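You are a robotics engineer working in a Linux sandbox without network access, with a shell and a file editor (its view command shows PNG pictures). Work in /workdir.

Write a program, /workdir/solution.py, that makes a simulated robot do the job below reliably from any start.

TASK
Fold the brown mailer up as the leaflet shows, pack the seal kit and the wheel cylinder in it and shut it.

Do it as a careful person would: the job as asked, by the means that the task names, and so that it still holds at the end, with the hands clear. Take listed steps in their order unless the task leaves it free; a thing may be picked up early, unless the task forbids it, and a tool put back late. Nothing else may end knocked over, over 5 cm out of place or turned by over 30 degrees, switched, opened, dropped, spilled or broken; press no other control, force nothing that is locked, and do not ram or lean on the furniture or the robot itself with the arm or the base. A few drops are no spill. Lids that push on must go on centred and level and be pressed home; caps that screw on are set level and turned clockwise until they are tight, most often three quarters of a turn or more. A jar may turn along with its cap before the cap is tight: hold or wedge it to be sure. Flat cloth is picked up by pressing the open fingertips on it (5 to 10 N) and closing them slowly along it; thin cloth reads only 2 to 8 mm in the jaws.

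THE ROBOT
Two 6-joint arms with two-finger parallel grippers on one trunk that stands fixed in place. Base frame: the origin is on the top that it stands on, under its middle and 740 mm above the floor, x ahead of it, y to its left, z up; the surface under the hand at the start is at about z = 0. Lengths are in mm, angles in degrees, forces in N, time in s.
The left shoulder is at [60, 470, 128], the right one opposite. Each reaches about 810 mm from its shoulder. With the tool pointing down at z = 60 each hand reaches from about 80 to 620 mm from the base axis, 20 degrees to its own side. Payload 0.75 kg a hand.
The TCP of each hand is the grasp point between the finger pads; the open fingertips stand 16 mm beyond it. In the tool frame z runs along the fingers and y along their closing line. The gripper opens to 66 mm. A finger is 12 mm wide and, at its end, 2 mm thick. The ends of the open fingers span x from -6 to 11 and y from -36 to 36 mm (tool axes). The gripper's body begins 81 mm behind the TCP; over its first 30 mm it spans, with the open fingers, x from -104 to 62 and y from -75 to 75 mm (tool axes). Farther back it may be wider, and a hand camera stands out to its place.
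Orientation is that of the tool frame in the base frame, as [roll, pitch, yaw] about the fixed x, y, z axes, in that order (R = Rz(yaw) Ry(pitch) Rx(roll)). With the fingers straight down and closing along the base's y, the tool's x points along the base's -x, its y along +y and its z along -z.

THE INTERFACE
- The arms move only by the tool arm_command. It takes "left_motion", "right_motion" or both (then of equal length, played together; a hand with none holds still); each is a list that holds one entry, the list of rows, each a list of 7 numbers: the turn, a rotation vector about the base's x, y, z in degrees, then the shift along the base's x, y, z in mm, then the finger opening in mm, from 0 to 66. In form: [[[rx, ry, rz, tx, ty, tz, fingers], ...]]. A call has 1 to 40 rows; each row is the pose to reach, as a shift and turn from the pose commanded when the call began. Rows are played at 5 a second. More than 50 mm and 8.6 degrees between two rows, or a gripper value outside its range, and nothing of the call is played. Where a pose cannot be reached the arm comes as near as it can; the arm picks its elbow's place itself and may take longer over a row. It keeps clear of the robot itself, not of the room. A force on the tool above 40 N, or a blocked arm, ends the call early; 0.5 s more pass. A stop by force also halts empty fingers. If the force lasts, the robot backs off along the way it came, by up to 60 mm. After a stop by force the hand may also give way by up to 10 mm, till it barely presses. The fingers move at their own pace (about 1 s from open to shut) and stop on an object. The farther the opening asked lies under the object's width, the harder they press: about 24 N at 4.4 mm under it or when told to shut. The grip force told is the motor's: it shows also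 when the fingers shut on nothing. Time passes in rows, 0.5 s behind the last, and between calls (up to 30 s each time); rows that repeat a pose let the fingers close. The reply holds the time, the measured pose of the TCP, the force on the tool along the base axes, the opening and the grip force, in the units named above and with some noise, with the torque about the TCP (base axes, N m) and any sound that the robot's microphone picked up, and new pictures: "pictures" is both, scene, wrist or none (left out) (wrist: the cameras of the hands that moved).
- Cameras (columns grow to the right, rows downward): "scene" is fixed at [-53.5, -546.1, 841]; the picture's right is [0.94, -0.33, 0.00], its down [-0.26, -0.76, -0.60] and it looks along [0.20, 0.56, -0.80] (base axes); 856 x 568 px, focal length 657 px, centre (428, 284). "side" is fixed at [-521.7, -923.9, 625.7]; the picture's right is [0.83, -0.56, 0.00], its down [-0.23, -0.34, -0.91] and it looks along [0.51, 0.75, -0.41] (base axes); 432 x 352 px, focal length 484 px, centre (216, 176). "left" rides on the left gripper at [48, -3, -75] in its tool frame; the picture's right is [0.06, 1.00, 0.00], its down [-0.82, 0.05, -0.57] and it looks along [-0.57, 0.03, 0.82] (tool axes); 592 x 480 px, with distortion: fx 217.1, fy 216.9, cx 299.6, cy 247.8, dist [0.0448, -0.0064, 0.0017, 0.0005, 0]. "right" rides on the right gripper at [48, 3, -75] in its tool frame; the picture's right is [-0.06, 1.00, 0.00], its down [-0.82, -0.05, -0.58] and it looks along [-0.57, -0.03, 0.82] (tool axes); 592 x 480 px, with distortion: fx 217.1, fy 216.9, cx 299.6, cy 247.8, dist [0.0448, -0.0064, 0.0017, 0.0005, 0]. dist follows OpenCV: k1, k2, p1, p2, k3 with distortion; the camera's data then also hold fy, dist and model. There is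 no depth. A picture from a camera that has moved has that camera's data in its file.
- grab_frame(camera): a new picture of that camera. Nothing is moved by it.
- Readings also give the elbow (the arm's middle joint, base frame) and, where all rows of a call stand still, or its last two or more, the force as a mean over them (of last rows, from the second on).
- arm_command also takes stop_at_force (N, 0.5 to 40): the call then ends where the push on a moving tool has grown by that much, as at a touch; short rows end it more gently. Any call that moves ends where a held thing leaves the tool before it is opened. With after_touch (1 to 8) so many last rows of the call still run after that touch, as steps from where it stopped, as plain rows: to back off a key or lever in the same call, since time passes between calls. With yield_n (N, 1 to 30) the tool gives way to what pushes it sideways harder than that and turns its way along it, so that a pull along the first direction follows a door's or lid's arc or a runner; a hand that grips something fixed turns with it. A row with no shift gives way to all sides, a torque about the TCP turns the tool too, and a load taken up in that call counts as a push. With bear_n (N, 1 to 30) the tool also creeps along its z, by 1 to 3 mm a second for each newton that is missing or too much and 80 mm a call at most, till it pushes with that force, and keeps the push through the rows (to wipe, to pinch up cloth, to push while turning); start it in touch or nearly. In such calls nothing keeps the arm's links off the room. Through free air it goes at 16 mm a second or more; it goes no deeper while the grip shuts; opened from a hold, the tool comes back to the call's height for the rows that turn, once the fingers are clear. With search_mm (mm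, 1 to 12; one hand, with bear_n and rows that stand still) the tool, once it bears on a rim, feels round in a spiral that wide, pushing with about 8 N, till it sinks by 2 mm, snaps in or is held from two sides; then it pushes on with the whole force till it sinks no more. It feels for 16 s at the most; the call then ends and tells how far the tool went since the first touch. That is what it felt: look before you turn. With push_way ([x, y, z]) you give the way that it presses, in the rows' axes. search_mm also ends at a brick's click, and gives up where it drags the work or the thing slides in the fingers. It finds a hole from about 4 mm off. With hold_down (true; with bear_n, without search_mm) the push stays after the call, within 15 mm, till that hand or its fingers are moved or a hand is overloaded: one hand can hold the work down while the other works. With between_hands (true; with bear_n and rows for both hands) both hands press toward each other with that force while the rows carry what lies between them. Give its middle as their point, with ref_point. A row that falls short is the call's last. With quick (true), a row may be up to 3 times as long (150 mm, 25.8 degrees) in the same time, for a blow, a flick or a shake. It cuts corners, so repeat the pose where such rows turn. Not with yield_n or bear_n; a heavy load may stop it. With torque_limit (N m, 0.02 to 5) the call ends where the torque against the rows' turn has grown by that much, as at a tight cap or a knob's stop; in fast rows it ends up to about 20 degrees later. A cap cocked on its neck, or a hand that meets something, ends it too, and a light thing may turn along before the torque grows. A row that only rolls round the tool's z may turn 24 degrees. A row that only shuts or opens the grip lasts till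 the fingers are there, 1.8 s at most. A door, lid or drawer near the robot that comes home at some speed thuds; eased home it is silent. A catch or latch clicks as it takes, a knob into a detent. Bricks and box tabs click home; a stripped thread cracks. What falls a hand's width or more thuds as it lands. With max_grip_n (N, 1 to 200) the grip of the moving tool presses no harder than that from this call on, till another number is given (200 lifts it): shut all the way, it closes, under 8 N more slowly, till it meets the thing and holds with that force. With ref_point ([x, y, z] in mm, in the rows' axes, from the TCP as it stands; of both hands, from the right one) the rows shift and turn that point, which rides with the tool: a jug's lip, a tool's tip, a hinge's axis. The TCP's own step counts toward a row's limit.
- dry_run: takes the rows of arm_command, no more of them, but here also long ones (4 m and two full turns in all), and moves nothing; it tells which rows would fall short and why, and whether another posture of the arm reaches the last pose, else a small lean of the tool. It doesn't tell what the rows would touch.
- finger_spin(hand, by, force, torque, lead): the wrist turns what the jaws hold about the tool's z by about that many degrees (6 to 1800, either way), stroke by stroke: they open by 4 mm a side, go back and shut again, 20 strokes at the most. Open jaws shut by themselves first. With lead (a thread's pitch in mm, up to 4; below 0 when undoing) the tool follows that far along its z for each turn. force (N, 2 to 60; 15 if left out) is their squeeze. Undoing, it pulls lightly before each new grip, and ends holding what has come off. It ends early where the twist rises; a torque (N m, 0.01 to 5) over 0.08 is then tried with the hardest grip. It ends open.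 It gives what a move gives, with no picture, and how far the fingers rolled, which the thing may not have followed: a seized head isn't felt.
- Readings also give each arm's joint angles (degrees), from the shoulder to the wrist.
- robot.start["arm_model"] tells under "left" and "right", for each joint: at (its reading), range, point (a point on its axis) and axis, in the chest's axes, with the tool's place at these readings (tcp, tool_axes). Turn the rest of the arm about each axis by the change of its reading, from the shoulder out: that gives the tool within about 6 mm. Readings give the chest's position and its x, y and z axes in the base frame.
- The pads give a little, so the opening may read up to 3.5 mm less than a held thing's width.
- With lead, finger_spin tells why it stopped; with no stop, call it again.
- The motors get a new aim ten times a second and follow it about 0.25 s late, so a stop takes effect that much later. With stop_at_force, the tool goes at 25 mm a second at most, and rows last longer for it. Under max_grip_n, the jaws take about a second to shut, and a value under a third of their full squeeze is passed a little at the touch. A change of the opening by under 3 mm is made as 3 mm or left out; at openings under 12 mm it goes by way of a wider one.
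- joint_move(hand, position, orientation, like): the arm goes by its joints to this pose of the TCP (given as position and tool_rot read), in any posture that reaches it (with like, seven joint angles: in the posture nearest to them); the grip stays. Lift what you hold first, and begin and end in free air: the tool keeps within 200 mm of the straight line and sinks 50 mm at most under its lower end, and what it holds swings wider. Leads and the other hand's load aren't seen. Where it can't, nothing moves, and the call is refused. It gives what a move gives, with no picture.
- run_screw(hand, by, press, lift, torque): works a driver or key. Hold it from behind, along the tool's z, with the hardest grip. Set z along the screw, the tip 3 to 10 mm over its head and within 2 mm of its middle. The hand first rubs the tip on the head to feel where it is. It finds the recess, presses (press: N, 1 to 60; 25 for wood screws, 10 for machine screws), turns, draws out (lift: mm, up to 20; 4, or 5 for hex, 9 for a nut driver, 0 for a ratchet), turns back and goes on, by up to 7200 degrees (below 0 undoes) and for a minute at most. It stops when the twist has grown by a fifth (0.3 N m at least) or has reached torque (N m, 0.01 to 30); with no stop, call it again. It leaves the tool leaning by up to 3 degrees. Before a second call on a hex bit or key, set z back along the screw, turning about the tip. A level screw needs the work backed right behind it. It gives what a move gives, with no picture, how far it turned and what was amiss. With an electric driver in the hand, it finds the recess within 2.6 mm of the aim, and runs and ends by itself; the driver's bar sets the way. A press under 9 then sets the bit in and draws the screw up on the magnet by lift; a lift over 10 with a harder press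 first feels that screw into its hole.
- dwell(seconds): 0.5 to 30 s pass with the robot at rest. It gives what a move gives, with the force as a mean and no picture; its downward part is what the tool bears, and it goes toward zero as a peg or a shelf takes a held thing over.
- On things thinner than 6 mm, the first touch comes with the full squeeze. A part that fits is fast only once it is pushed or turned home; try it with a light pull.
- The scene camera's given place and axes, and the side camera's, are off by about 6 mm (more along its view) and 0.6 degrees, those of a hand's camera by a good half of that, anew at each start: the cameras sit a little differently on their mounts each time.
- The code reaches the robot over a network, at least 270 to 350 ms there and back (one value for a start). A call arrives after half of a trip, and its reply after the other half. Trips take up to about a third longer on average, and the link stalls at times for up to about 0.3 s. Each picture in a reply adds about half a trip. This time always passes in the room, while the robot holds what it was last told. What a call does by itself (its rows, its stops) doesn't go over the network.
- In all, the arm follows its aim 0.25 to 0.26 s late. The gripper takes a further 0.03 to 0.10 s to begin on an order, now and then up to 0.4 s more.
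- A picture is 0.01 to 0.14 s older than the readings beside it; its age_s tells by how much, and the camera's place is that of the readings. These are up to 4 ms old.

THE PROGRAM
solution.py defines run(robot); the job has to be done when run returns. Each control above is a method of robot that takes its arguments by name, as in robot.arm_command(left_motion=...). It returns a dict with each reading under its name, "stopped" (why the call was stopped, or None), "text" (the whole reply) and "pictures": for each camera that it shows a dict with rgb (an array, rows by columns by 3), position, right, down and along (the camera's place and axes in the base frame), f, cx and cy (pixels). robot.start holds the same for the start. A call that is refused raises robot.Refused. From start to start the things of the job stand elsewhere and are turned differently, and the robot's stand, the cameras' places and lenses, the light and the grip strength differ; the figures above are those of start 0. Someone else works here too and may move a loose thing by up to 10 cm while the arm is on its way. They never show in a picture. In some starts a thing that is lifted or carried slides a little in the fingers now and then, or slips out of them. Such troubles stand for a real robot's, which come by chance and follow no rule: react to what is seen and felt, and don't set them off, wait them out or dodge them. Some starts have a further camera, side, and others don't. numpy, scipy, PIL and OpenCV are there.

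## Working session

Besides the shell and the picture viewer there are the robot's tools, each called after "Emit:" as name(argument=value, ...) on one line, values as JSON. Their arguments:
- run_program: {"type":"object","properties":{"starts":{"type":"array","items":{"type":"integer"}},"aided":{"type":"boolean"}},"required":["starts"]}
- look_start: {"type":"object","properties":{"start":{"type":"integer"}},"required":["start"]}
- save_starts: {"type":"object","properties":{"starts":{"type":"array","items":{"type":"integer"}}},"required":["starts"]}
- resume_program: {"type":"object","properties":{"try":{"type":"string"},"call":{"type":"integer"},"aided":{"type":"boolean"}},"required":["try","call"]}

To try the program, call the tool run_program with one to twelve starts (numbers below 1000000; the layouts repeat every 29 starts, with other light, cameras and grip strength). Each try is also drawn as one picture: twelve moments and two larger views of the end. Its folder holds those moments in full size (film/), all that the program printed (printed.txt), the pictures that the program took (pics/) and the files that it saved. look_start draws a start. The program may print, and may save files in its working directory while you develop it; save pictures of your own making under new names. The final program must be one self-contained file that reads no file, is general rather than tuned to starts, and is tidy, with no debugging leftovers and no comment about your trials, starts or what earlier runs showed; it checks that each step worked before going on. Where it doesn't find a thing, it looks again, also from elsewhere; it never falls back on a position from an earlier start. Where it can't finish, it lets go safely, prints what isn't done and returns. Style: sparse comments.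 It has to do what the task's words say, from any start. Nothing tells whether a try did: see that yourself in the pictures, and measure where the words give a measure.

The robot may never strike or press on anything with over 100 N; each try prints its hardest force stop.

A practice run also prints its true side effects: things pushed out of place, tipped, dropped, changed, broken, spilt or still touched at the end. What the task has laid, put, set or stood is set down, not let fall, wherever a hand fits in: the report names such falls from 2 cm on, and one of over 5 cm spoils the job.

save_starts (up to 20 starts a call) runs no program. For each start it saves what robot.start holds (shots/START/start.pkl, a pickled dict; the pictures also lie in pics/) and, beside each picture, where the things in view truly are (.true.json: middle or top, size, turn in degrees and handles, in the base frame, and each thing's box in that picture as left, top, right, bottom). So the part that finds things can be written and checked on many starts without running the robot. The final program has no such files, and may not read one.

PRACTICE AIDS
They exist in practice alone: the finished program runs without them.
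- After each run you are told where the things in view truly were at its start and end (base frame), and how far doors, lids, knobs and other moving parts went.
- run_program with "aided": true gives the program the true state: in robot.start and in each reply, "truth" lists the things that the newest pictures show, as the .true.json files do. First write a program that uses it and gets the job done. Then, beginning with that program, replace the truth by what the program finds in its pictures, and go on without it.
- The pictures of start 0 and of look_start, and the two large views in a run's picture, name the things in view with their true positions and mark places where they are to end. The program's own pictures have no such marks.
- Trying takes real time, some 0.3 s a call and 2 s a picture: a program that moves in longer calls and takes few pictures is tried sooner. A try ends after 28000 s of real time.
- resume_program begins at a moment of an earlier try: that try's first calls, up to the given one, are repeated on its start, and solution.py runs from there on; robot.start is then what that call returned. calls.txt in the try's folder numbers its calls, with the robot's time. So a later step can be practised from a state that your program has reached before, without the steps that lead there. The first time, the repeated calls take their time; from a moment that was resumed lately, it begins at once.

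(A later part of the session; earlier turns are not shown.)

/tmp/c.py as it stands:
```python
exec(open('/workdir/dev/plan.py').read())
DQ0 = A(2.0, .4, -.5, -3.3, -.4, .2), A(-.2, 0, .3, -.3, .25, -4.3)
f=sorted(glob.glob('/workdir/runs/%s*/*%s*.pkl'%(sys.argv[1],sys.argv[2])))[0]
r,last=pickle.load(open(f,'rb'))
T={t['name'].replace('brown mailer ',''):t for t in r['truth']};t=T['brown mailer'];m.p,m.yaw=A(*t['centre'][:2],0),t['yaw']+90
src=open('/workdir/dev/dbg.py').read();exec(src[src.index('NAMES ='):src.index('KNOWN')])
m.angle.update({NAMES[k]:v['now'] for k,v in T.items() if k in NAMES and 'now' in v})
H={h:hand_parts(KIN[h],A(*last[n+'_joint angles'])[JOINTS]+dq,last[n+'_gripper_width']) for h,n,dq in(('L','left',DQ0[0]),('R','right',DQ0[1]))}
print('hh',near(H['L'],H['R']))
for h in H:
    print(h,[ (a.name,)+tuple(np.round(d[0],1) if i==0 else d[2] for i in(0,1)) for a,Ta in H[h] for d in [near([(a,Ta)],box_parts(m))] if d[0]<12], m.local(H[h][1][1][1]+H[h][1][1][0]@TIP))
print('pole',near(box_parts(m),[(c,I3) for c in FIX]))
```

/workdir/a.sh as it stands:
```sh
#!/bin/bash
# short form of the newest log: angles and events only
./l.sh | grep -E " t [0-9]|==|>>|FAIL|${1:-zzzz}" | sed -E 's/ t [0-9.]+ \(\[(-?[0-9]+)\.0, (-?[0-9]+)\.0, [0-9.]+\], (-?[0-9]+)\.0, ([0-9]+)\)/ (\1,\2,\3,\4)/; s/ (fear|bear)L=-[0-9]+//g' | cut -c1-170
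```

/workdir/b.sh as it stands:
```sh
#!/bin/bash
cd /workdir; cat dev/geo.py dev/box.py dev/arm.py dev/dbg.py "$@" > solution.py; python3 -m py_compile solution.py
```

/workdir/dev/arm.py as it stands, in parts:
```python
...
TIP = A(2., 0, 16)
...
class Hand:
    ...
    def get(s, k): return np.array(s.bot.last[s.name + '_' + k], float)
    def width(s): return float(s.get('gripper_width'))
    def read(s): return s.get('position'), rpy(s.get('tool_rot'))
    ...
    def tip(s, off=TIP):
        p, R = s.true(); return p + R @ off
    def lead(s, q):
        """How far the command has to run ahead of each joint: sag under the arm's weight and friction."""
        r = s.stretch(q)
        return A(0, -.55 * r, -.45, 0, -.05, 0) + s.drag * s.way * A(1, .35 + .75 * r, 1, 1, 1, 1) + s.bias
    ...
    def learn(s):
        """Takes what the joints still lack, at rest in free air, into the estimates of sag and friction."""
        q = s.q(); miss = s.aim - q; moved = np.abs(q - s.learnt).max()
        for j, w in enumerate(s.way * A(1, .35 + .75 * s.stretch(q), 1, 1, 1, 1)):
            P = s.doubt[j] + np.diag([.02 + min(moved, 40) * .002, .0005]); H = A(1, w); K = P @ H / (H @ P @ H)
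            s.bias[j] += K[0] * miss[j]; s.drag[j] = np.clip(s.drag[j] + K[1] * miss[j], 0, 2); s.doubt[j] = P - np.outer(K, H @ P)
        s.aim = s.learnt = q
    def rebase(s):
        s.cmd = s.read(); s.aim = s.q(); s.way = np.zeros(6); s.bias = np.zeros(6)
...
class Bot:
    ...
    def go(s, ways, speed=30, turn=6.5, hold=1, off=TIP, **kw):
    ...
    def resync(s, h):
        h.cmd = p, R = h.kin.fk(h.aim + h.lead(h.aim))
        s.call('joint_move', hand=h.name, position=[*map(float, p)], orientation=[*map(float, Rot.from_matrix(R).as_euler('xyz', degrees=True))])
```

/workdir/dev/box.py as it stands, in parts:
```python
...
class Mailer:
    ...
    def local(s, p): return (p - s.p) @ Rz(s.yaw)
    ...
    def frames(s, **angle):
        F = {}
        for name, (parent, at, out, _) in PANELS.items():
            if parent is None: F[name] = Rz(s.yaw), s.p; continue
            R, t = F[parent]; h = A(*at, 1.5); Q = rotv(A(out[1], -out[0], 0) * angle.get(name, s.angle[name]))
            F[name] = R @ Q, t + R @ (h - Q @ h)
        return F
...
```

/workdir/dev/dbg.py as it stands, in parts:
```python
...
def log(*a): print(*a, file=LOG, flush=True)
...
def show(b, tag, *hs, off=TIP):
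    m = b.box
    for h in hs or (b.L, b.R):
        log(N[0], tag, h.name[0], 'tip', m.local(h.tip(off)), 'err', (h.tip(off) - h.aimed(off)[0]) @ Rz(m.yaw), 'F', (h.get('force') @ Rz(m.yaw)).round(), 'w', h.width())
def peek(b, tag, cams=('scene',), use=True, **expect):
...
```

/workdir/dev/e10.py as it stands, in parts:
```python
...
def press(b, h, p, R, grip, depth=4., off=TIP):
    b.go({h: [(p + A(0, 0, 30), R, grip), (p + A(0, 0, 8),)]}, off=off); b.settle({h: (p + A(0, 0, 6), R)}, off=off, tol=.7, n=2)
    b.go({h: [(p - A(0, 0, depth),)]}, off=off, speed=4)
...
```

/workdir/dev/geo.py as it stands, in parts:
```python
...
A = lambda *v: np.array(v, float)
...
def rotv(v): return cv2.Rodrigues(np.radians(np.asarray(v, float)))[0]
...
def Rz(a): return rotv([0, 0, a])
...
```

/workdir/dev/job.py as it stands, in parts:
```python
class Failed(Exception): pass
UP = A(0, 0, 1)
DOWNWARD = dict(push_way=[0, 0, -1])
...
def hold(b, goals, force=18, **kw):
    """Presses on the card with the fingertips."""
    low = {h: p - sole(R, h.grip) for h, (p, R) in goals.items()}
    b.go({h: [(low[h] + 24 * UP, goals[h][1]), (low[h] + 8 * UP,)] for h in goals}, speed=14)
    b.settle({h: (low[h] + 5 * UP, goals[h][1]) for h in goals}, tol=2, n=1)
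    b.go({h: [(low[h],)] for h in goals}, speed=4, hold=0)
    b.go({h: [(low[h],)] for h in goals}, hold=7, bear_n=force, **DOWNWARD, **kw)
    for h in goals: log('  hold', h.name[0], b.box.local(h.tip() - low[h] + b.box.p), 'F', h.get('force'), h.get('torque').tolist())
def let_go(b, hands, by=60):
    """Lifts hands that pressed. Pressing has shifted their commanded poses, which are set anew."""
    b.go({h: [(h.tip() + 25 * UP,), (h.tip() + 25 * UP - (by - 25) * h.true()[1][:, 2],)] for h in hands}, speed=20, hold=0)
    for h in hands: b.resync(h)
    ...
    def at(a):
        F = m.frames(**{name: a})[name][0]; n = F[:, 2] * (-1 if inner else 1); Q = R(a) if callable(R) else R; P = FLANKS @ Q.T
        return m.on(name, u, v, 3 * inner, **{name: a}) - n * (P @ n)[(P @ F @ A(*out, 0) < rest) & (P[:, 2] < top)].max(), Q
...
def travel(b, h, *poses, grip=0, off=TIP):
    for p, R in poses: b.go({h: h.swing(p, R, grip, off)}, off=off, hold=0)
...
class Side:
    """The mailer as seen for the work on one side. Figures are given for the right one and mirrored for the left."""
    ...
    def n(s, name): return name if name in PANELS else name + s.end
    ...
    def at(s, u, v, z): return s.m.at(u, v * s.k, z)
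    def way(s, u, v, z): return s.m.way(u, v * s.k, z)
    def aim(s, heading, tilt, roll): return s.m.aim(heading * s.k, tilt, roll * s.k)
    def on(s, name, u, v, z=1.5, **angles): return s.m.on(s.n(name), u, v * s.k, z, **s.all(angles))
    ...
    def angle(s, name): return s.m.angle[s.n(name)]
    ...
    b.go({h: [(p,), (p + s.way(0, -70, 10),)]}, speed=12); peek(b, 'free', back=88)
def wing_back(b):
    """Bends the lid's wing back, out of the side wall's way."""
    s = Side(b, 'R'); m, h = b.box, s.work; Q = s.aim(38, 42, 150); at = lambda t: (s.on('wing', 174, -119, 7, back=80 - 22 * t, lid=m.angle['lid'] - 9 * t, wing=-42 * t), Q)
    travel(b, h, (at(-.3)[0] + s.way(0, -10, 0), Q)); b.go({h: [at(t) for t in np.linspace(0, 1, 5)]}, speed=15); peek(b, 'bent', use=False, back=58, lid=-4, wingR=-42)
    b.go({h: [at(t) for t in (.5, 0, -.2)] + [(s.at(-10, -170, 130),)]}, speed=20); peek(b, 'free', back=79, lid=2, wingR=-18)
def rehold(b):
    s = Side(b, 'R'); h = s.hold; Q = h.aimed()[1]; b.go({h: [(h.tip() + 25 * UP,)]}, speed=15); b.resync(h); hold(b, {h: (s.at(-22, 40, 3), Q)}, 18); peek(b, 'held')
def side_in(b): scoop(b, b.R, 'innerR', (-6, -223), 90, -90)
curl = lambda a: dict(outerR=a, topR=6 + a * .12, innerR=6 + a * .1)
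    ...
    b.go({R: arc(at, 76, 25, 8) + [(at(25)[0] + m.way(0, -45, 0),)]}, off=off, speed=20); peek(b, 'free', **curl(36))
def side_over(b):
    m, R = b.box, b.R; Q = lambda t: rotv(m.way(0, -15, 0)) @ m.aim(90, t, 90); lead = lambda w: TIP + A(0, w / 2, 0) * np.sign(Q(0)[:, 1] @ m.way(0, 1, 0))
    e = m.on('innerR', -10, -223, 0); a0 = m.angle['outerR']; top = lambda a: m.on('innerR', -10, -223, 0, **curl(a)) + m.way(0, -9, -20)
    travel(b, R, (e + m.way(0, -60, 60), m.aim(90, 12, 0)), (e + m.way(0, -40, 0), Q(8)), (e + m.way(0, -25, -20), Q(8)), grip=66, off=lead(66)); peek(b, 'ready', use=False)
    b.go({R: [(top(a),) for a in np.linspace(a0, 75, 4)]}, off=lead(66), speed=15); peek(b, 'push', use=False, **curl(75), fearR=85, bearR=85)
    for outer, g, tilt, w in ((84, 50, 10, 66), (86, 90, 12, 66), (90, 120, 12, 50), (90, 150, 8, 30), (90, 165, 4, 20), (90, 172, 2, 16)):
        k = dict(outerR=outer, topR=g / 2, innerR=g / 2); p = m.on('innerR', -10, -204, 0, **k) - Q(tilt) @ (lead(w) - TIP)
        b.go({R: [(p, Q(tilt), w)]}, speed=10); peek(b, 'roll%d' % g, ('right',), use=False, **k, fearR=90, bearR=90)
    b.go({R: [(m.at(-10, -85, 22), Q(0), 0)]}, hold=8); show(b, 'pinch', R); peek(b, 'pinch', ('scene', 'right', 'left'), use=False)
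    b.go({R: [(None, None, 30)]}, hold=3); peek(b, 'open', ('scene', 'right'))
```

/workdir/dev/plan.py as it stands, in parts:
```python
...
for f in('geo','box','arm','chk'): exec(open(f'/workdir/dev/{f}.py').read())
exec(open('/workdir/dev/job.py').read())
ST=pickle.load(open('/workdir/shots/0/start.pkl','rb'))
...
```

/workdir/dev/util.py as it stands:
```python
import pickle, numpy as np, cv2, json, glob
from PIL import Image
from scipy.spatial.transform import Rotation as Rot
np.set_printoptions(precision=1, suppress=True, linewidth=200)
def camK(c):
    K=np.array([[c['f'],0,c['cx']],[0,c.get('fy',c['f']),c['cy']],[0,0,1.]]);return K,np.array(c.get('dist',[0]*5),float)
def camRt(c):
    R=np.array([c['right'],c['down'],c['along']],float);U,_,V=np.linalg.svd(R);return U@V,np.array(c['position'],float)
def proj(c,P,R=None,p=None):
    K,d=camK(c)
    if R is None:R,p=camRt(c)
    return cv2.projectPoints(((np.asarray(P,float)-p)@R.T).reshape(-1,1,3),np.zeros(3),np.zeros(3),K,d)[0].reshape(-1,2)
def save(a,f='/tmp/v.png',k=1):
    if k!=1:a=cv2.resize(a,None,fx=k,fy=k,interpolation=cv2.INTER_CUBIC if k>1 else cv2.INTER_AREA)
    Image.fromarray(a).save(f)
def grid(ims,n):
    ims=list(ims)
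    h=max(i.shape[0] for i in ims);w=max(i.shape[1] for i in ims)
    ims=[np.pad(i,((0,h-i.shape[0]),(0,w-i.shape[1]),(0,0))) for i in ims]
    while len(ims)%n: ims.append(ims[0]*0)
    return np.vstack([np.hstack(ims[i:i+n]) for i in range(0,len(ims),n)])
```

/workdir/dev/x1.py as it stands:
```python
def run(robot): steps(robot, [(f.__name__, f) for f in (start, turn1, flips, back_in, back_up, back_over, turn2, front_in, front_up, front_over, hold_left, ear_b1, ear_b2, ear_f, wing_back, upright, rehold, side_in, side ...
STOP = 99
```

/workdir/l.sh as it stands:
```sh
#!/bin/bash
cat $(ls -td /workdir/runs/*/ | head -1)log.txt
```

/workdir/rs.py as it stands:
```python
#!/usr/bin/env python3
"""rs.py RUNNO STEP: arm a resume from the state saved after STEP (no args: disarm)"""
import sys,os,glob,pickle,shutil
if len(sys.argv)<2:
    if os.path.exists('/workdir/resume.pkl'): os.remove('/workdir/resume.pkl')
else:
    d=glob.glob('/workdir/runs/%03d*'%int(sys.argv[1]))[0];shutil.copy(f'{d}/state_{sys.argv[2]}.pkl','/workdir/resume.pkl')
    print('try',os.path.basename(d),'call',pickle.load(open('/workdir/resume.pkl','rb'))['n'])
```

View /tmp/v.png

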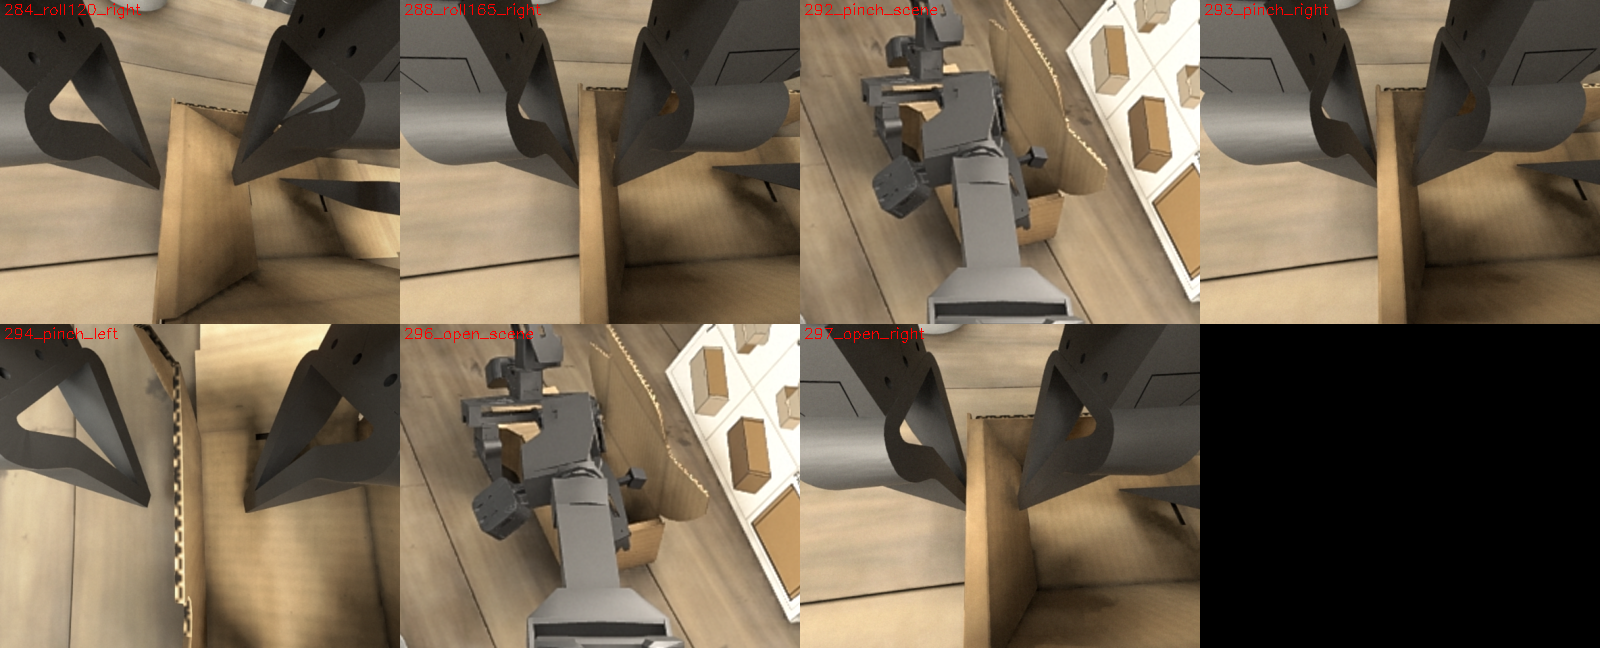

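```bash
cd /workdir
python3 - <<'E'
import re
s=open('/workdir/dev/job.py').read()
i=s.index('def side_over(b):')
s=s[:i]+'''def side_over(b):
    m, R = b.box, b.R; Q = lambda t: rotv(m.way(0, -15, 0)) @ m.aim(90, t, 90); lead = lambda w: TIP + A(0, w / 2, 0) * np.sign(Q(0)[:, 1] @ m.way(0, 1, 0))
    e = m.on('innerR', -10, -223, 0); a0 = m.angle['outerR']; top = lambda a: m.on('innerR', -10, -223, 0, **curl(a)) + m.way(0, -6, -13)
    travel(b, R, (e + m.way(0, -60, 60), m.aim(90, 12, 0)), (e + m.way(0, -40, 0), Q(8)), (e + m.way(0, -25, -13), Q(8)), grip=66, off=lead(66)); R.learn()
    b.go({R: [(top(a),) for a in np.linspace(a0, 75, 4)]}, off=lead(66), speed=15); peek(b, 'push', **curl(75), fearR=85, bearR=85)
    lag = np.zeros(3)
    def tell():
        F, t = m.frames()['innerR']; log('    on inner', (R.tip(lead(R.width())) - t) @ F, 'tip', m.local(R.tip()), 'w', R.width(), 'F', (R.get('force') @ Rz(m.yaw)).round(), R.get('gripper_force'))
    for outer, g, tilt, w in ((84, 50, 10, 66), (86, 75, 12, 66), (88, 100, 12, 64), (90, 120, 12, 56), (90, 135, 10, 48), (90, 148, 8, 39), (90, 158, 6, 31)):
        k = dict(outerR=outer, topR=g * .47, innerR=g * .53); p = m.on('innerR', -10, -213, 0, **k) - Q(tilt) @ (lead(w) - TIP)
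        for _ in range(2):
            if not b.go({R: [(p + lag, Q(tilt), w)]}, speed=10)['stopped']: break
        lag += .7 * (p - R.tip()); peek(b, 'roll%d' % g, ('right',), **k, fearR=90, bearR=90); tell()
    p = R.tip() * A(0, 0, 1) + m.at(-10, -85, 0)
    b.go({R: [(p + lag * A(1, 1, 0) + 1.5 * UP, Q(4), 0)]}, hold=8); peek(b, 'pinch', ('scene', 'right', 'left')); tell()
    b.go({R: [(None, Q(12), 0)]}, hold=4, turn=3); peek(b, 'rock', ('right',)); tell()
    b.go({R: [(None, Q(0), 0)]}, hold=4, turn=3); peek(b, 'rock', ('right',)); tell()
    b.go({R: [(None, None, 34)]}, hold=3); peek(b, 'open', ('scene', 'right')); tell()
'''
open('/workdir/dev/job.py','w').write(s)
E
./b.sh dev/job.py dev/x1.py; ./rs.py 63 side_up; OWN=1 ./mock.py 0
```

```text
try 063_start0 call 272
push rway:10(tip/innerR) lbox:8(rail/lid) rbox:1(finger/innerR)
roll50 lbox:8(rail/lid)
roll75 lbox:8(rail/lid) rbox:8(cam/tuck)
roll100 lbox:8(rail/lid)
roll120 lbox:8(rail/lid)
roll135 lbox:8(rail/lid)
roll148 lbox:8(rail/lid)
roll158 lbox:8(rail/lid) rbox:0(finger/front)
pinch lbox:8(rail/lid) rbox:-9(finger/innerR)
rock lbox:8(rail/lid) rbox:-11(finger/topR)
rock lbox:8(rail/lid) rbox:-7(finger/innerR)
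open lbox:8(rail/lid) rbox:-1(finger/innerR)
mock ok
right [  50.    4.   49.  -14.   36. -108.] [ 72.  49. 111.  45.  76.  17.] maxstep [1. 4. 6. 4. 6. 5.]
```

Emit:
resume_program(try="063_start0", call=272, aided=true)

```text
start 0: the program ran to its end; ended at 473 s after 9 calls; force stops 1, the hardest at 40 N; side effects: parcel right inner is still touched; picture: runs/064_start0/film.png
truly, at the start (base frame, mm): brown mailer middle [159.0, 145.0, 2.0], turned -79.0 degrees; seal kit middle [77.0, -302.0, 20.0], turned 164.0 degrees; brown mailer inside top [163.0, 146.0, 3.0], turned -79.0 degrees; wheel cylinder middle [104.0, -210.0, 25.0], turned 164.0 degrees; brown mailer right lid wing middle [341.0, 77.0, 2.0], turned to 0.0 degrees (shut 90.0, open 0.0); brown mailer right back ear middle [260.0, 55.0, 2.0], turned to 0.0 degrees (shut 90.0, open 0.0); brown mailer lid middle [322.0, 176.0, 2.0], turned to -0.0 degrees (shut 90.0, open 0.0); brown mailer tuck flap middle [399.0, 191.0, 2.0], turned to -0.0 degrees (shut 90.0, open 0.0); brown mailer back wall middle [241.0, 161.0, 2.0], turned to -0.0 degrees (shut 90.0, open 0.0); blue shorts middle [345.0, -374.0, 33.0], its own corners (two of the hem, then the upper outer ends) [[337.0, -426.0, 1.0], [454.0, -421.0, 1.0], [468.0, -313.0, 3.0], [319.0, -286.0, 3.0]], the middle of its top edge [424.0, -358.0, 1.0], 18% lying open; box leaflet middle [577.0, 127.0, 133.0], turned -96.0 degrees; brown mailer right outer wall middle [182.0, 26.0, 2.0], turned to -0.0 degrees (shut 90.0, open 0.0); brown mailer right wall top middle [188.0, -9.0, 2.0], turned to -0.0 degrees (shut 90.0, open 0.0); brown mailer right inner wall middle [195.0, -43.0, 2.0], turned to -0.0 degrees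 (shut 90.0, open 0.0); brown mailer left lid wing middle [303.0, 275.0, 2.0], turned to 0.0 degrees (shut 90.0, open 0.0); brown mailer left back ear middle [220.0, 266.0, 2.0], turned to 0.0 degrees (shut 90.0, open 0.0)
truly, at the end (base frame, mm): brown mailer middle [310.0, 156.0, 2.0], turned -87.0 degrees; seal kit middle [77.0, -302.0, 20.0], turned 164.0 degrees; brown mailer inside top [314.0, 156.0, 3.0], turned -87.0 degrees; wheel cylinder middle [104.0, -210.0, 25.0], turned 164.0 degrees; brown mailer right inner wall middle [314.0, 62.0, 100.0], turned to 29.7 degrees (shut 90.0, open 0.0); brown mailer front wall middle [259.0, 153.0, 34.0], turned to 90.6 degrees (shut 90.0, open 0.0); brown mailer left front ear middle [242.0, 257.0, 33.0], turned to -31.6 degrees (shut 90.0, open 0.0); brown mailer right wall top middle [315.0, 50.0, 68.0], turned to 9.5 degrees (shut 90.0, open 0.0); brown mailer right lid wing middle [372.0, 60.0, 117.0], turned to -25.7 degrees (shut 90.0, open 0.0); brown mailer left outer wall middle [304.0, 277.0, 2.0], turned to 0.2 degrees (shut 90.0, open 0.0); brown mailer right outer wall middle [315.0, 59.0, 33.0], turned to 74.2 degrees (shut 90.0, open 0.0); brown mailer right front ear middle [286.0, 69.0, 32.0], turned to 88.4 degrees (shut 90.0, open 0.0); brown mailer right back ear middle [342.0, 72.0, 32.0], turned to 88.5 degrees (shut 90.0, open 0.0); brown mailer back wall middle [361.0, 158.0, 34.0], turned to 90.9 degrees (shut 90.0, open 0.0); brown mailer left wall top middle [302.0, 312.0, 2.0], turned to 0.1 degrees (shut 90.0, open 0.0); brown mailer lid middle [357.0, 158.0, 116.0], turned to 2.6 degrees (shut 90.0, open 0.0)
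truly, parts that move: brown mailer right lid wing turns from 90 (shut) to 0 (open) degrees: 0 at the start, -52.8 to 15.4 on the way, -25.7 at the end; brown mailer right back ear turns from 90 (shut) to 0 (open) degrees: 0 at the start, 0 to 88.8 on the way, 88.5 at the end; brown mailer lid turns from 90 (shut) to 0 (open) degrees: -0 at the start, -13.5 to 9.8 on the way, 2.6 at the end; brown mailer tuck flap turns from 90 (shut) to 0 (open) degrees: -0 at the start, -0 to 15.1 on the way, 15.1 at the end; brown mailer back wall turns from 90 (shut) to 0 (open) degrees: -0 at the start, -0 to 92.7 on the way, 90.9 at the end; brown mailer right outer wall turns from 90 (shut) to 0 (open) degrees: -0 at the start, -0 to 76.1 on the way, 74.2 at the end; brown mailer right wall top turns from 90 (shut) to 0 (open) degrees: -0 at the start, -0 to 9.6 on the way, 9.5 at the end; brown mailer right inner wall turns from 90 (shut) to 0 (open) degrees: -0 at the start, -0 to 30.2 on the way, 29.7 at the end
```

```bash
cd /workdir; ./a.sh "on inner" | sed -E 's/ (fear|bear)L=-[0-9]+//g'
```

```text
== side_over
277 push (304,148,-1,0) front=91 back=92 lid=3 fearR=88 bearR=89 wingR=-26 outerR=74 topR=8 innerR=26
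278 >> stopped in row 5 (right hand): the force on the tool passed its limit at 40 N (the readings are from after the stop); the commanded pose is now the measured one
FAILED stop
281 failed (310,156,3,0) front=91 back=91 lid=3 fearR=88 bearR=88 wingR=-26 outerR=74 topR=10 innerR=30
```

```bash
cd /workdir; ./v.py w=400 n=4 push failed; python3 - <<'E'
import pickle,glob,numpy as np
np.set_printoptions(precision=1,suppress=True)
for f in sorted(glob.glob('/workdir/runs/064*/*.pkl')):
    if 'state' in f: continue
    r,l=pickle.load(open(f,'rb'));print(f[-25:],l['right_position'],l['right_force'],l['right_torque'],l['left_force'],l['right_joint angles'])
E
python3 /tmp/c.py 64 push; python3 /tmp/c.py 64 failed_scene
```

```text
start0/277_push_scene.pkl [284.9, 19.9, 130.4] [-6.7, -19.1, -3.2] [0.26, -0.18, 0.11] [-2.9, 4.2, 23.3] [69.4, 28.8, 0.0, 69.0, -11.7, 69.7, -104.1]
art0/279_failed_scene.pkl [297.7, 34.9, 127.7] [8.4, 16.9, 6.2] [-0.27, -0.07, -0.05] [-0.9, 2.0, 1.0] [68.9, 33.0, 0.0, 62.6, -12.2, 71.7, -104.3]
tart0/280_failed_left.pkl [297.7, 34.9, 127.7] [8.4, 16.9, 6.2] [-0.27, -0.07, -0.05] [-0.9, 2.0, 1.0] [68.9, 33.0, 0.0, 62.6, -12.2, 71.7, -104.3]
art0/281_failed_right.pkl [297.7, 34.9, 127.7] [8.4, 16.9, 6.2] [-0.27, -0.07, -0.05] [-0.9, 2.0, 1.0] [68.9, 33.0, 0.0, 62.6, -12.2, 71.7, -104.3]Traceback (most recent call last):
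  File "/tmp/c.py", line 3, in <module>
    f=sorted(glob.glob('/workdir/runs/%s*/*%s*.pkl'%(sys.argv[1],sys.argv[2])))[0]
      ~~~~~~~~~~~~~~~~~~~~~~~~~~~~~~~~~~~~~~~~~~~~~~~~~~~~~~~~~~~~~~~~~~~~~~~~~^^^
IndexError: list index out of range
Traceback (most recent call last):
  File "/tmp/c.py", line 3, in <module>
    f=sorted(glob.glob('/workdir/runs/%s*/*%s*.pkl'%(sys.argv[1],sys.argv[2])))[0]
      ~~~~~~~~~~~~~~~~~~~~~~~~~~~~~~~~~~~~~~~~~~~~~~~~~~~~~~~~~~~~~~~~~~~~~~~~~^^^
IndexError: list index out of range
```

View /tmp/v.png

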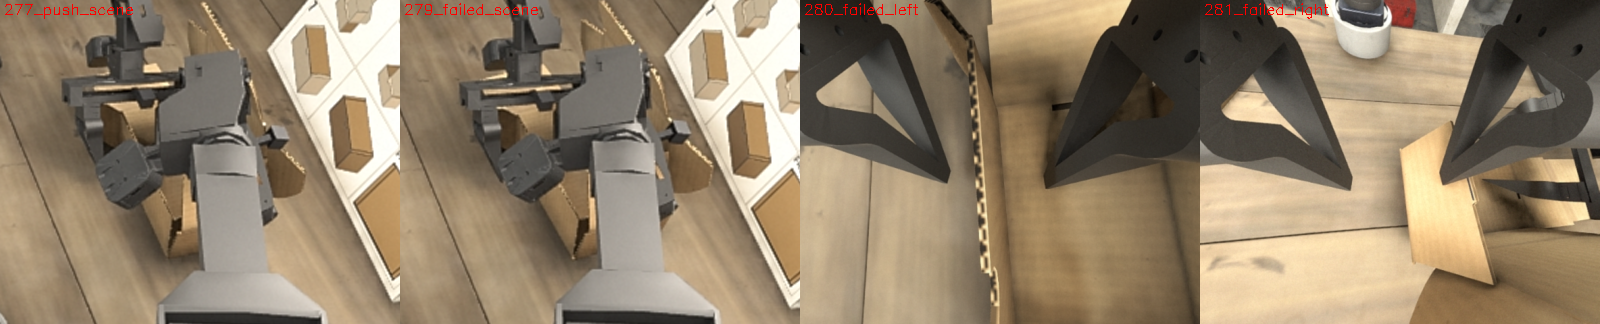

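```bash
cd /workdir; cat /tmp/c.py; cp /tmp/c.py dev/c.py; python3 /tmp/c.py 064 push; python3 /tmp/c.py 064 failed_scene; python3 - <<'E'
import pickle,glob,numpy as np
np.set_printoptions(precision=1,suppress=True)
for f in sorted(glob.glob('/workdir/runs/063*/2[78]*.pkl')+glob.glob('/workdir/runs/064*/2*.pkl')):
    r,l=pickle.load(open(f,'rb'));print(f[14:17],f[-22:],l['right_position'],l['right_force'],l['left_position'],l['left_force'])
E
```

```text
exec(open('/workdir/dev/plan.py').read())
DQ0 = A(2.0, .4, -.5, -3.3, -.4, .2), A(-.2, 0, .3, -.3, .25, -4.3)
f=sorted(glob.glob('/workdir/runs/%s*/*%s*.pkl'%(sys.argv[1],sys.argv[2])))[0]
r,last=pickle.load(open(f,'rb'))
T={t['name'].replace('brown mailer ',''):t for t in r['truth']};t=T['brown mailer'];m.p,m.yaw=A(*t['centre'][:2],0),t['yaw']+90
src=open('/workdir/dev/dbg.py').read();exec(src[src.index('NAMES ='):src.index('KNOWN')])
m.angle.update({NAMES[k]:v['now'] for k,v in T.items() if k in NAMES and 'now' in v})
H={h:hand_parts(KIN[h],A(*last[n+'_joint angles'])[JOINTS]+dq,last[n+'_gripper_width']) for h,n,dq in(('L','left',DQ0[0]),('R','right',DQ0[1]))}
print('hh',near(H['L'],H['R']))
for h in H:
    print(h,[ (a.name,)+tuple(np.round(d[0],1) if i==0 else d[2] for i in(0,1)) for a,Ta in H[h] for d in [near([(a,Ta)],box_parts(m))] if d[0]<12], m.local(H[h][1][1][1]+H[h][1][1][0]@TIP))
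print('pole',near(box_parts(m),[(c,I3) for c in FIX]))
hh (40, 'block', 'block')
L [('finger', np.float64(7.8), 'base'), ('tip', np.float64(-1.3), 'base'), ('rail', np.float64(8.0), 'lid')] [-89.5  37.7  12.2]
R [('finger', np.float64(1.4), 'innerR'), ('tip', np.float64(1.5), 'innerR')] [  -7.7 -161.7  109.7]
pole (40, 'back', 'pole')
hh (40, 'block', 'block')
L [('finger', np.float64(11.6), 'fearL'), ('finger', np.float64(9.5), 'base'), ('tip', np.float64(-0.3), 'base'), ('rail', np.float64(7.4), 'wingL')] [-90.2  38.   13.8]
R [('finger', np.float64(0.0), 'innerR'), ('tip', np.float64(-1.4), 'innerR')] [ -12.8 -153.7  106.8]
pole (40, 'back', 'pole')
063 tart0/270_up_scene.pkl [297.0, 70.9, 144.1] [-7.6, -16.4, -1.9] [256.6, 196.0, 25.2] [-2.7, 5.4, 24.0]
063 rt0/272_free_scene.pkl [296.1, -62.6, 89.9] [8.5, 12.1, -4.7] [256.6, 196.0, 25.1] [-2.9, 4.1, 23.6]
063 t0/276_ready_scene.pkl [282.9, -95.7, 85.0] [-4.7, -11.3, 0.1] [256.7, 195.7, 25.1] [-2.8, 4.2, 23.0]
063 rt0/278_push_scene.pkl [283.3, 14.9, 123.4] [-6.6, -18.2, -3.5] [256.7, 195.7, 25.1] [-2.4, 4.6, 23.2]
063 0/280_roll50_right.pkl [285.4, 50.4, 113.3] [-5.7, -20.9, -2.5] [256.8, 195.6, 25.1] [-2.3, 3.8, 24.3]
063 0/282_roll90_right.pkl [286.9, 70.6, 86.4] [-4.7, -14.6, 1.2] [256.8, 195.6, 25.1] [-2.2, 4.2, 23.6]
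063 /284_roll120_right.pkl [286.0, 79.6, 60.4] [-6.4, -18.6, 1.7] [256.8, 195.6, 25.1] [-2.8, 3.7, 22.0]
063 /286_roll150_right.pkl [285.1, 74.3, 44.8] [-4.6, -13.6, 0.1] [256.7, 195.6, 25.6] [-4.3, 3.0, 3.5]
063 /288_roll165_right.pkl [286.4, 71.7, 46.4] [-7.6, -29.3, -0.1] [257.5, 195.7, 25.8] [-3.6, 3.1, 3.1]
064 rt0/277_push_scene.pkl [284.9, 19.9, 130.4] [-6.7, -19.1, -3.2] [256.8, 195.5, 25.1] [-2.9, 4.2, 23.3]
064 0/279_failed_scene.pkl [297.7, 34.9, 127.7] [8.4, 16.9, 6.2] [260.7, 197.6, 26.2] [-0.9, 2.0, 1.0]
064 t0/280_failed_left.pkl [297.7, 34.9, 127.7] [8.4, 16.9, 6.2] [260.7, 197.6, 26.2] [-0.9, 2.0, 1.0]
064 0/281_failed_right.pkl [297.7, 34.9, 127.7] [8.4, 16.9, 6.2] [260.7, 197.6, 26.2] [-0.9, 2.0, 1.0]
```

```bash
cd /workdir
python3 - <<'E'
s=open('/workdir/dev/job.py').read()
i=s.index('def wing_back(b):');j=s.index('def rehold')
s=s[:i]+'''def wing_back(b):
    """Bends the lid and its wing back, out of the side wall's way."""
    s = Side(b, 'R'); m, h = b.box, s.work; Q = s.aim(38, 42, 150); k = dict(m.angle); mix = lambda name, to, t: k[s.n(name)] + (to - k[s.n(name)]) * t
    at = lambda t: (s.on('wing', 188, -100, 7, back=mix('back', 76, t), lid=mix('lid', -36, t), wing=mix('wing', -30, t)), Q)
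    travel(b, h, (at(-.25)[0] + s.way(0, -10, 0), Q)); b.go({h: [at(t) for t in np.linspace(0, 1, 5)]}, speed=15); peek(b, 'bent', use=False, back=76, lid=-36, wingR=-30)
    b.go({h: [at(t) for t in (.75, .5, .25, 0)] + [(s.at(0, -170, 140),)]}, speed=15); peek(b, 'free', back=79, lid=-14, wingR=-10)
'''+s[j:]
s=s.replace("            if not b.go({R: [(p + lag, Q(tilt), w)]}, speed=10)['stopped']: break\n","            if not b.go({R: [(p + lag, Q(tilt), w)]}, speed=10)['stopped']: break\n            b.L.rebase(); b.go({b.L: [(None,)]}, hold=5, bear_n=18, **DOWNWARD)\n")
open('/workdir/dev/job.py','w').write(s)
E
./b.sh dev/job.py dev/x1.py; ./rs.py 61 ear_f; OWN=1 ./mock.py 0
```

```text
try 061_start0 call 235
bent lbox:9(rail/fearL)
free lbox:9(rail/fearL)
nudge lbox:6(rail/front) rbox:-1(finger/front)
free lbox:7(rail/front)
nudge lbox:7(rail/front) rbox:-2(finger/tuck)
free lbox:7(rail/front)
held 
up 
free 
push rway:6(tip/innerR) rbox:1(finger/innerR)
roll50 
roll75 
roll100 
roll120 
roll135 
roll148 
roll158 
pinch rbox:-9(finger/innerR)
rock rbox:-11(finger/topR)
rock rbox:-7(finger/innerR)
open rbox:-1(finger/innerR)
mock ok
left [ 37.  -1. 127.  45.  42.  91.] [ 42.   5. 134.  49.  46. 100.] maxstep [2. 3. 2. 2. 2. 3.]
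right [  46.   -0.   43.  -38.   25. -107.] [ 75.  50. 117.  67.  77.  51.] maxstep [3. 5. 8. 5. 6. 5.]
```

Emit:
resume_program(try="061_start0", call=235, aided=true)

```text
start 0: the program ran to its end; ended at 511 s after 73 calls; force stops 0; side effects: parcel is still touched; picture: runs/065_start0/film.png
truly, at the start (base frame, mm): brown mailer middle [159.0, 145.0, 2.0], turned -79.0 degrees; seal kit middle [77.0, -302.0, 20.0], turned 164.0 degrees; brown mailer inside top [163.0, 146.0, 3.0], turned -79.0 degrees; wheel cylinder middle [104.0, -210.0, 25.0], turned 164.0 degrees; brown mailer right lid wing middle [341.0, 77.0, 2.0], turned to 0.0 degrees (shut 90.0, open 0.0); brown mailer right back ear middle [260.0, 55.0, 2.0], turned to 0.0 degrees (shut 90.0, open 0.0); brown mailer lid middle [322.0, 176.0, 2.0], turned to -0.0 degrees (shut 90.0, open 0.0); brown mailer tuck flap middle [399.0, 191.0, 2.0], turned to -0.0 degrees (shut 90.0, open 0.0); brown mailer back wall middle [241.0, 161.0, 2.0], turned to -0.0 degrees (shut 90.0, open 0.0); blue shorts middle [345.0, -374.0, 33.0], its own corners (two of the hem, then the upper outer ends) [[337.0, -426.0, 1.0], [454.0, -421.0, 1.0], [468.0, -313.0, 3.0], [319.0, -286.0, 3.0]], the middle of its top edge [424.0, -358.0, 1.0], 18% lying open; box leaflet middle [577.0, 127.0, 133.0], turned -96.0 degrees; brown mailer right outer wall middle [182.0, 26.0, 2.0], turned to -0.0 degrees (shut 90.0, open 0.0); brown mailer right wall top middle [188.0, -9.0, 2.0], turned to -0.0 degrees (shut 90.0, open 0.0); brown mailer right inner wall middle [195.0, -43.0, 2.0], turned to -0.0 degrees (shut 90.0, open 0.0); brown mailer left lid wing middle [303.0, 275.0, 2.0], turned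 to 0.0 degrees (shut 90.0, open 0.0); brown mailer left back ear middle [220.0, 266.0, 2.0], turned to 0.0 degrees (shut 90.0, open 0.0)
truly, at the end (base frame, mm): brown mailer middle [314.0, 138.0, 2.0], turned -91.0 degrees; seal kit middle [77.0, -302.0, 20.0], turned 164.0 degrees; brown mailer inside top [318.0, 138.0, 3.0], turned -91.0 degrees; wheel cylinder middle [104.0, -210.0, 25.0], turned 164.0 degrees; brown mailer right front ear middle [285.0, 54.0, 32.0], turned to 89.5 degrees (shut 90.0, open 0.0); brown mailer right inner wall middle [313.0, 57.0, 37.0], turned to 103.2 degrees (shut 90.0, open 0.0); brown mailer right outer wall middle [313.0, 50.0, 34.0], turned to 89.7 degrees (shut 90.0, open 0.0); brown mailer right wall top middle [313.0, 53.0, 67.0], turned to 75.9 degrees (shut 90.0, open 0.0); brown mailer front wall middle [263.0, 139.0, 34.0], turned to 90.5 degrees (shut 90.0, open 0.0); brown mailer right back ear middle [341.0, 53.0, 32.0], turned to 89.5 degrees (shut 90.0, open 0.0); brown mailer left front ear middle [253.0, 243.0, 33.0], turned to -31.6 degrees (shut 90.0, open 0.0); brown mailer left outer wall middle [316.0, 259.0, 2.0], turned to 0.1 degrees (shut 90.0, open 0.0); brown mailer back wall middle [365.0, 137.0, 34.0], turned to 90.9 degrees (shut 90.0, open 0.0); brown mailer right lid wing middle [369.0, 37.0, 116.0], turned to -2.6 degrees (shut 90.0, open 0.0); brown mailer lid middle [369.0, 137.0, 116.0], turned to -5.9 degrees (shut 90.0, open 0.0); brown mailer left lid wing middle [371.0, 238.0, 116.0], turned to 0.1 degrees (shut 90.0, open 0.0)
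truly, parts that move: brown mailer right lid wing turns from 90 (shut) to 0 (open) degrees: 0 at the start, -21.7 to 15.4 on the way, -2.6 at the end; brown mailer right back ear turns from 90 (shut) to 0 (open) degrees: 0 at the start, 0 to 90 on the way, 89.5 at the end; brown mailer lid turns from 90 (shut) to 0 (open) degrees: -0 at the start, -37.9 to -0 on the way, -5.9 at the end; brown mailer tuck flap turns from 90 (shut) to 0 (open) degrees: -0 at the start, -0 to 15.2 on the way, 15.1 at the end; brown mailer back wall turns from 90 (shut) to 0 (open) degrees: -0 at the start, -0 to 92.7 on the way, 90.9 at the end; brown mailer right outer wall turns from 90 (shut) to 0 (open) degrees: -0 at the start, -0 to 90.4 on the way, 89.7 at the end; brown mailer right wall top turns from 90 (shut) to 0 (open) degrees: -0 at the start, -0 to 98.9 on the way, 75.9 at the end; brown mailer right inner wall turns from 90 (shut) to 0 (open) degrees: -0 at the start, -0 to 115.5 on the way, 103.2 at the end
```

```bash
cd /workdir; ./a.sh "on inner" | sed -E 's/ (fear|bear)L=-[0-9]+//g'
```

```text
== wing_back
238 bent (300,153,-2,1) front=79 back=75 lid=-38 tuck=15 fearR=88 bearR=87 wingR=-22
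240 free (301,153,-2,0) front=79 back=79 lid=-11 fearR=88 bearR=87 wingR=-3 innerR=12
== upright
246 nudge (301,153,-2,0) front=93 back=79 lid=-11 fearR=88 bearR=87 wingR=-3 innerR=12
248 free (301,153,-2,0) front=91 back=79 lid=-11 fearR=88 bearR=87 innerR=12
252 nudge (301,153,-2,0) front=91 back=93 lid=-2 tuck=15 fearR=88 bearR=87 wingR=-3
254 free (301,153,-2,0) front=91 back=93 lid=-4 tuck=15 fearR=88 bearR=87 wingR=-3
== rehold
261 held (303,149,-2,0) front=91 back=91 lid=-5 tuck=15 fearR=88 bearR=87 wingR=-3
== side_in
== side_up
270 up (304,149,-2,0) front=91 back=91 lid=-5 tuck=15 fearR=88 bearR=88 outerR=74 topR=8 innerR=26
272 free (304,148,-2,0) front=91 back=91 lid=-5 fearR=88 bearR=87 wingR=-3 outerR=35 innerR=16
== side_over
277 push (304,148,-2,0) front=91 back=91 lid=-5 fearR=88 bearR=88 wingR=-3 outerR=72 topR=9 innerR=28
279 roll50 (304,148,-2,0) front=91 back=91 lid=-5 fearR=90 bearR=90 wingR=-3 outerR=90 topR=12 innerR=31
    on inner [  -8.8 -205.3   -3.3] tip [ -7.5 -90.7 103.8] w 65.6 F [ -6. -24.  -5.] 0.1
281 roll75 (304,148,-2,0) front=91 back=91 lid=-5 fearR=90 bearR=90 wingR=-3 outerR=90 topR=33 innerR=38
    on inner [  -8.7 -208.    -2.3] tip [ -7.1 -72.   84.7] w 65.9 F [ -5. -22.  -1.] 0.1
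283 roll100 (304,148,-2,0) front=91 back=91 lid=-5 fearR=90 bearR=90 wingR=-3 outerR=90 topR=56 innerR=40
    on inner [  -8.7 -210.3   -1.7] tip [ -7.1 -64.   61. ] w 65.9 F [ -5. -21.   1.] 0.0
285 roll120 (304,148,-2,0) front=91 back=91 lid=-5 fearR=90 bearR=90 wingR=-3 outerR=90 topR=79 innerR=38
    on inner [  -9.6 -210.3   -2.5] tip [ -8.2 -62.2  42. ] w 56.2 F [3. 3. 8.] 0.7
286 >> stopped in row 3 (right hand): the held thing left the tool; the commanded pose is now the measured one
289 roll135 (307,144,-2,0) front=91 back=91 lid=-5 fearR=90 bearR=90 wingR=-3 outerR=90 topR=97 innerR=36
    on inner [ -12.4 -212.4   -0.8] tip [-11.5 -65.7  27. ] w 48.6 F [ -1. -14.  -1.] 4.2
290 >> stopped in row 2 (right hand): the held thing left the tool; the commanded pose is now the measured one
293 roll148 (312,142,-1,0) front=91 back=91 lid=-6 fearR=90 bearR=90 wingR=-3 outerR=90 topR=98 innerR=44
    on inner [ -11.9 -207.9   -1. ] tip [-11.7 -69.7  26.2] w 39.7 F [ 1. -8.  3.] 2.0
294 >> stopped in row 2 (right hand): the held thing left the tool; the commanded pose is now the measured one
297 roll158 (314,141,-1,0) front=91 back=91 lid=-6 fearR=90 bearR=90 wingR=-3 outerR=90 topR=99 innerR=53
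    on inner [ -12.6 -204.8   -0.9] tip [-12.3 -73.5  25.3] w 31.6 F [ 2. -2.  8.] 4.6
301 pinch (314,139,-1,0) front=90 back=91 lid=-6 fearR=90 bearR=90 wingR=-3 outerR=90 topR=70 innerR=109
    on inner [ -12.8 -201.7   -0.5] tip [-12.8 -84.1  26.9] w 10.8 F [ 3.  8. -5.] 16.9
303 rock (314,139,-1,0) front=90 back=91 lid=-6 fearR=90 bearR=90 wingR=-3 outerR=90 topR=60 innerR=116
    on inner [ -13.1 -201.3   -0.8] tip [-12.9 -83.1  27.6] w 12.7 F [ 7. 21. -1.] 23.7
305 rock (314,138,-1,0) front=90 back=91 lid=-6 fearR=90 bearR=90 wingR=-3 outerR=90 topR=74 innerR=106
    on inner [ -12.  -201.5    0.5] tip [-12.  -84.8  26.8] w 8.4 F [ -8. -33.  -5.] 23.6
308 open (314,138,-1,0) front=90 back=91 lid=-6 fearR=90 bearR=90 wingR=-3 outerR=90 topR=76 innerR=103
    on inner [ -15.  -197.3  -17.3] tip [-14.9 -79.6  31.1] w 34.3 F [ -4. -16.  -2.] 0.0
```

```bash
cd /workdir; ls runs/065_start0 | tr '\n' ' ' | cut -c1-900; echo; grep -i -n "click\|sound\|hear" -r runs/065_start0/*.txt | head; tail -12 runs/065_start0/calls.txt | cut -c1-200; python3 - <<'E'
import pickle,glob
f=sorted(glob.glob('/workdir/runs/065*/*pinch_right.pkl'))[0]
r,l=pickle.load(open(f,'rb'));print(l['text']);print(l.keys())
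E
./v.py w=400 n=4 roll158 pinch_right open
```

```text
238_bent_scene.pkl 240_free_scene.pkl 246_nudge_scene.pkl 248_free_scene.pkl 252_nudge_scene.pkl 254_free_scene.pkl 261_held_scene.pkl 270_up_scene.pkl 272_free_scene.pkl 277_push_scene.pkl 279_roll50_right.pkl 281_roll75_right.pkl 283_roll100_right.pkl 285_roll120_right.pkl 289_roll135_right.pkl 293_roll148_right.pkl 297_roll158_right.pkl 299_pinch_scene.pkl 300_pinch_right.pkl 301_pinch_left.pkl 303_rock_right.pkl 305_rock_right.pkl 307_open_scene.pkl 308_open_right.pkl calls.txt film film.png log.txt pics printed.txt solution.py state_rehold.pkl state_side_in.pkl state_side_over.pkl state_side_up.pkl state_upright.pkl state_wing_back.pkl 

297 498.1 s grab_frame
298 500.9 s arm_command
299 501.3 s grab_frame
300 501.8 s grab_frame
301 502.3 s grab_frame
302 504.7 s arm_command
303 505.0 s grab_frame
304 507.6 s arm_command
305 508.0 s grab_frame
306 510.2 s arm_command
307 510.5 s grab_frame
308 511.0 s grab_frame
time_s: 500.9
left_position: [282.1, 176.2, 20.2]
left_tool_rot: [179.1, -38.7, -92.7]
left_force: [-7.7, 6.9, 21.4]
left_mean force: [-7.95, 6.79, 20.92]
left_torque: [-0.21, -0.43, -0.02]
left_gripper_width: 65.3
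left_gripper_force: 0.1
left_joint angles: [36.2, 9.0, 0.0, 133.9, 68.8, 34.7, 65.0]
left_elbow: [144.9, 408.1, 414.9]
right_position: [291.6, 57.4, 43.4]
right_tool_rot: [-174.3, -14.5, -5.9]
right_force: [2.8, 7.6, -5.3]
right_mean force: [3.79, 10.24, -4.76]
right_torque: [0.32, 0.08, -0.03]
right_gripper_width: 10.8
right_gripper_force: 16.9
right_joint angles: [70.7, 44.0, 0.0, 58.9, -13.7, 68.6, -100.1]
right_elbow: [143.1, -232.9, 303.0]
right joints allow a turn about the tool's z of: [270.0, -70.0]
chest position: [-0.0, -0.2, 128.0]
chest axes: [[1.0, 0.0, 0.0002], [0.0, 1.0, 0.0001], [-0.0002, -0.0001, 1.0]]
dict_keys(['stopped', 'text', 'time_s', 'left_position', 'left_tool_rot', 'left_force', 'left_mean force', 'left_torque', 'left_gripper_width', 'left_gripper_force', 'left_joint angles', 'left_elbow', 'right_position', 'right_tool_rot', 'right_force', 'right_mean force', 'right_torque', 'right_gripper_width', 'right_gripper_force', 'right_joint angles', 'right_elbow', "right joints allow a turn about the tool's z of", 'chest position', 'chest axes', 'truth', 'pictures'])
```

View /tmp/v.png

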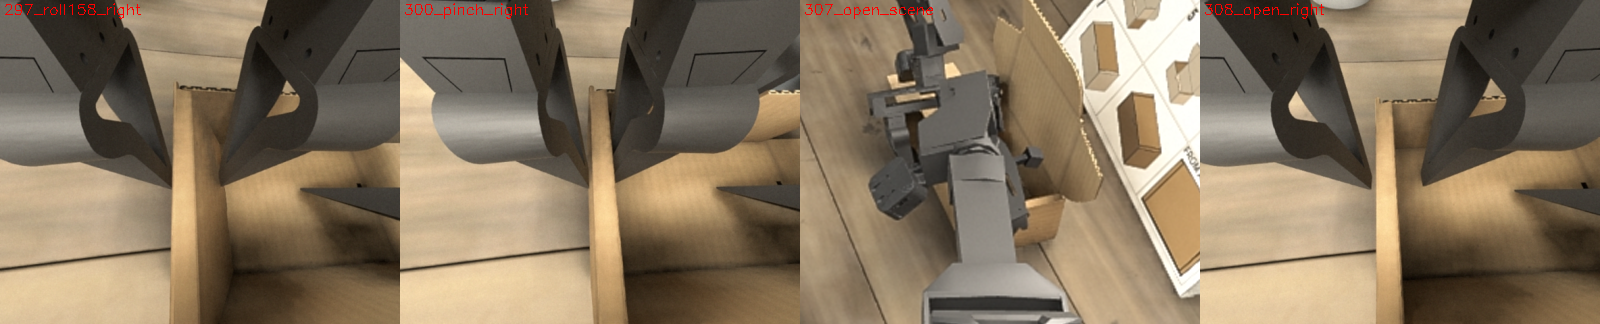

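```bash
cd /workdir
cat >> dev/job.py <<'E'
def seat(b):
    m, R = b.box, b.R; Q = rotv(m.way(0, -10, 0)) @ m.aim(90, 8, 0); R.rebase(); b.go({R: [(R.tip() + 60 * UP,)]}, speed=12); b.resync(R); peek(b, 'off', ('scene', 'right'))
    p = m.at(0, -84, 70); travel(b, R, (p + 25 * UP, Q)); hold(b, {R: (p, Q)}, 6); peek(b, 'p6', ('right',)); show(b, 'p', R)
    for f in (12, 18, 24):
        b.go({R: [(None,)]}, hold=7, bear_n=f, **DOWNWARD); peek(b, 'p%d' % f, ('right',)); show(b, 'p', R)
    let_go(b, [R]); peek(b, 'off', ('scene', 'right', 'left'))
E
sed -i 's/side_up, side_over)/side_up, side_over, seat)/' dev/x1.py; ./b.sh dev/job.py dev/x1.py; ./rs.py 65 side_over; OWN=1 ./mock.py 0
```

```text
try 065_start0 call 308
off lbox:4(rail/fearL)
p6 rway:-6(rail/tuck) lbox:4(rail/fearL) rbox:-2(rail/tuck)
p12 lbox:4(rail/fearL) rbox:-2(rail/tuck)
p18 lbox:4(rail/fearL) rbox:-2(rail/tuck)
p24 lbox:4(rail/fearL) rbox:-2(rail/tuck)
off lbox:4(rail/fearL)
mock ok
right [  67.   39.   41.  -14.   74. -103.] [ 72.  46.  51.  -6.  86. -17.] maxstep [1. 4. 5. 1. 3. 5.]
```

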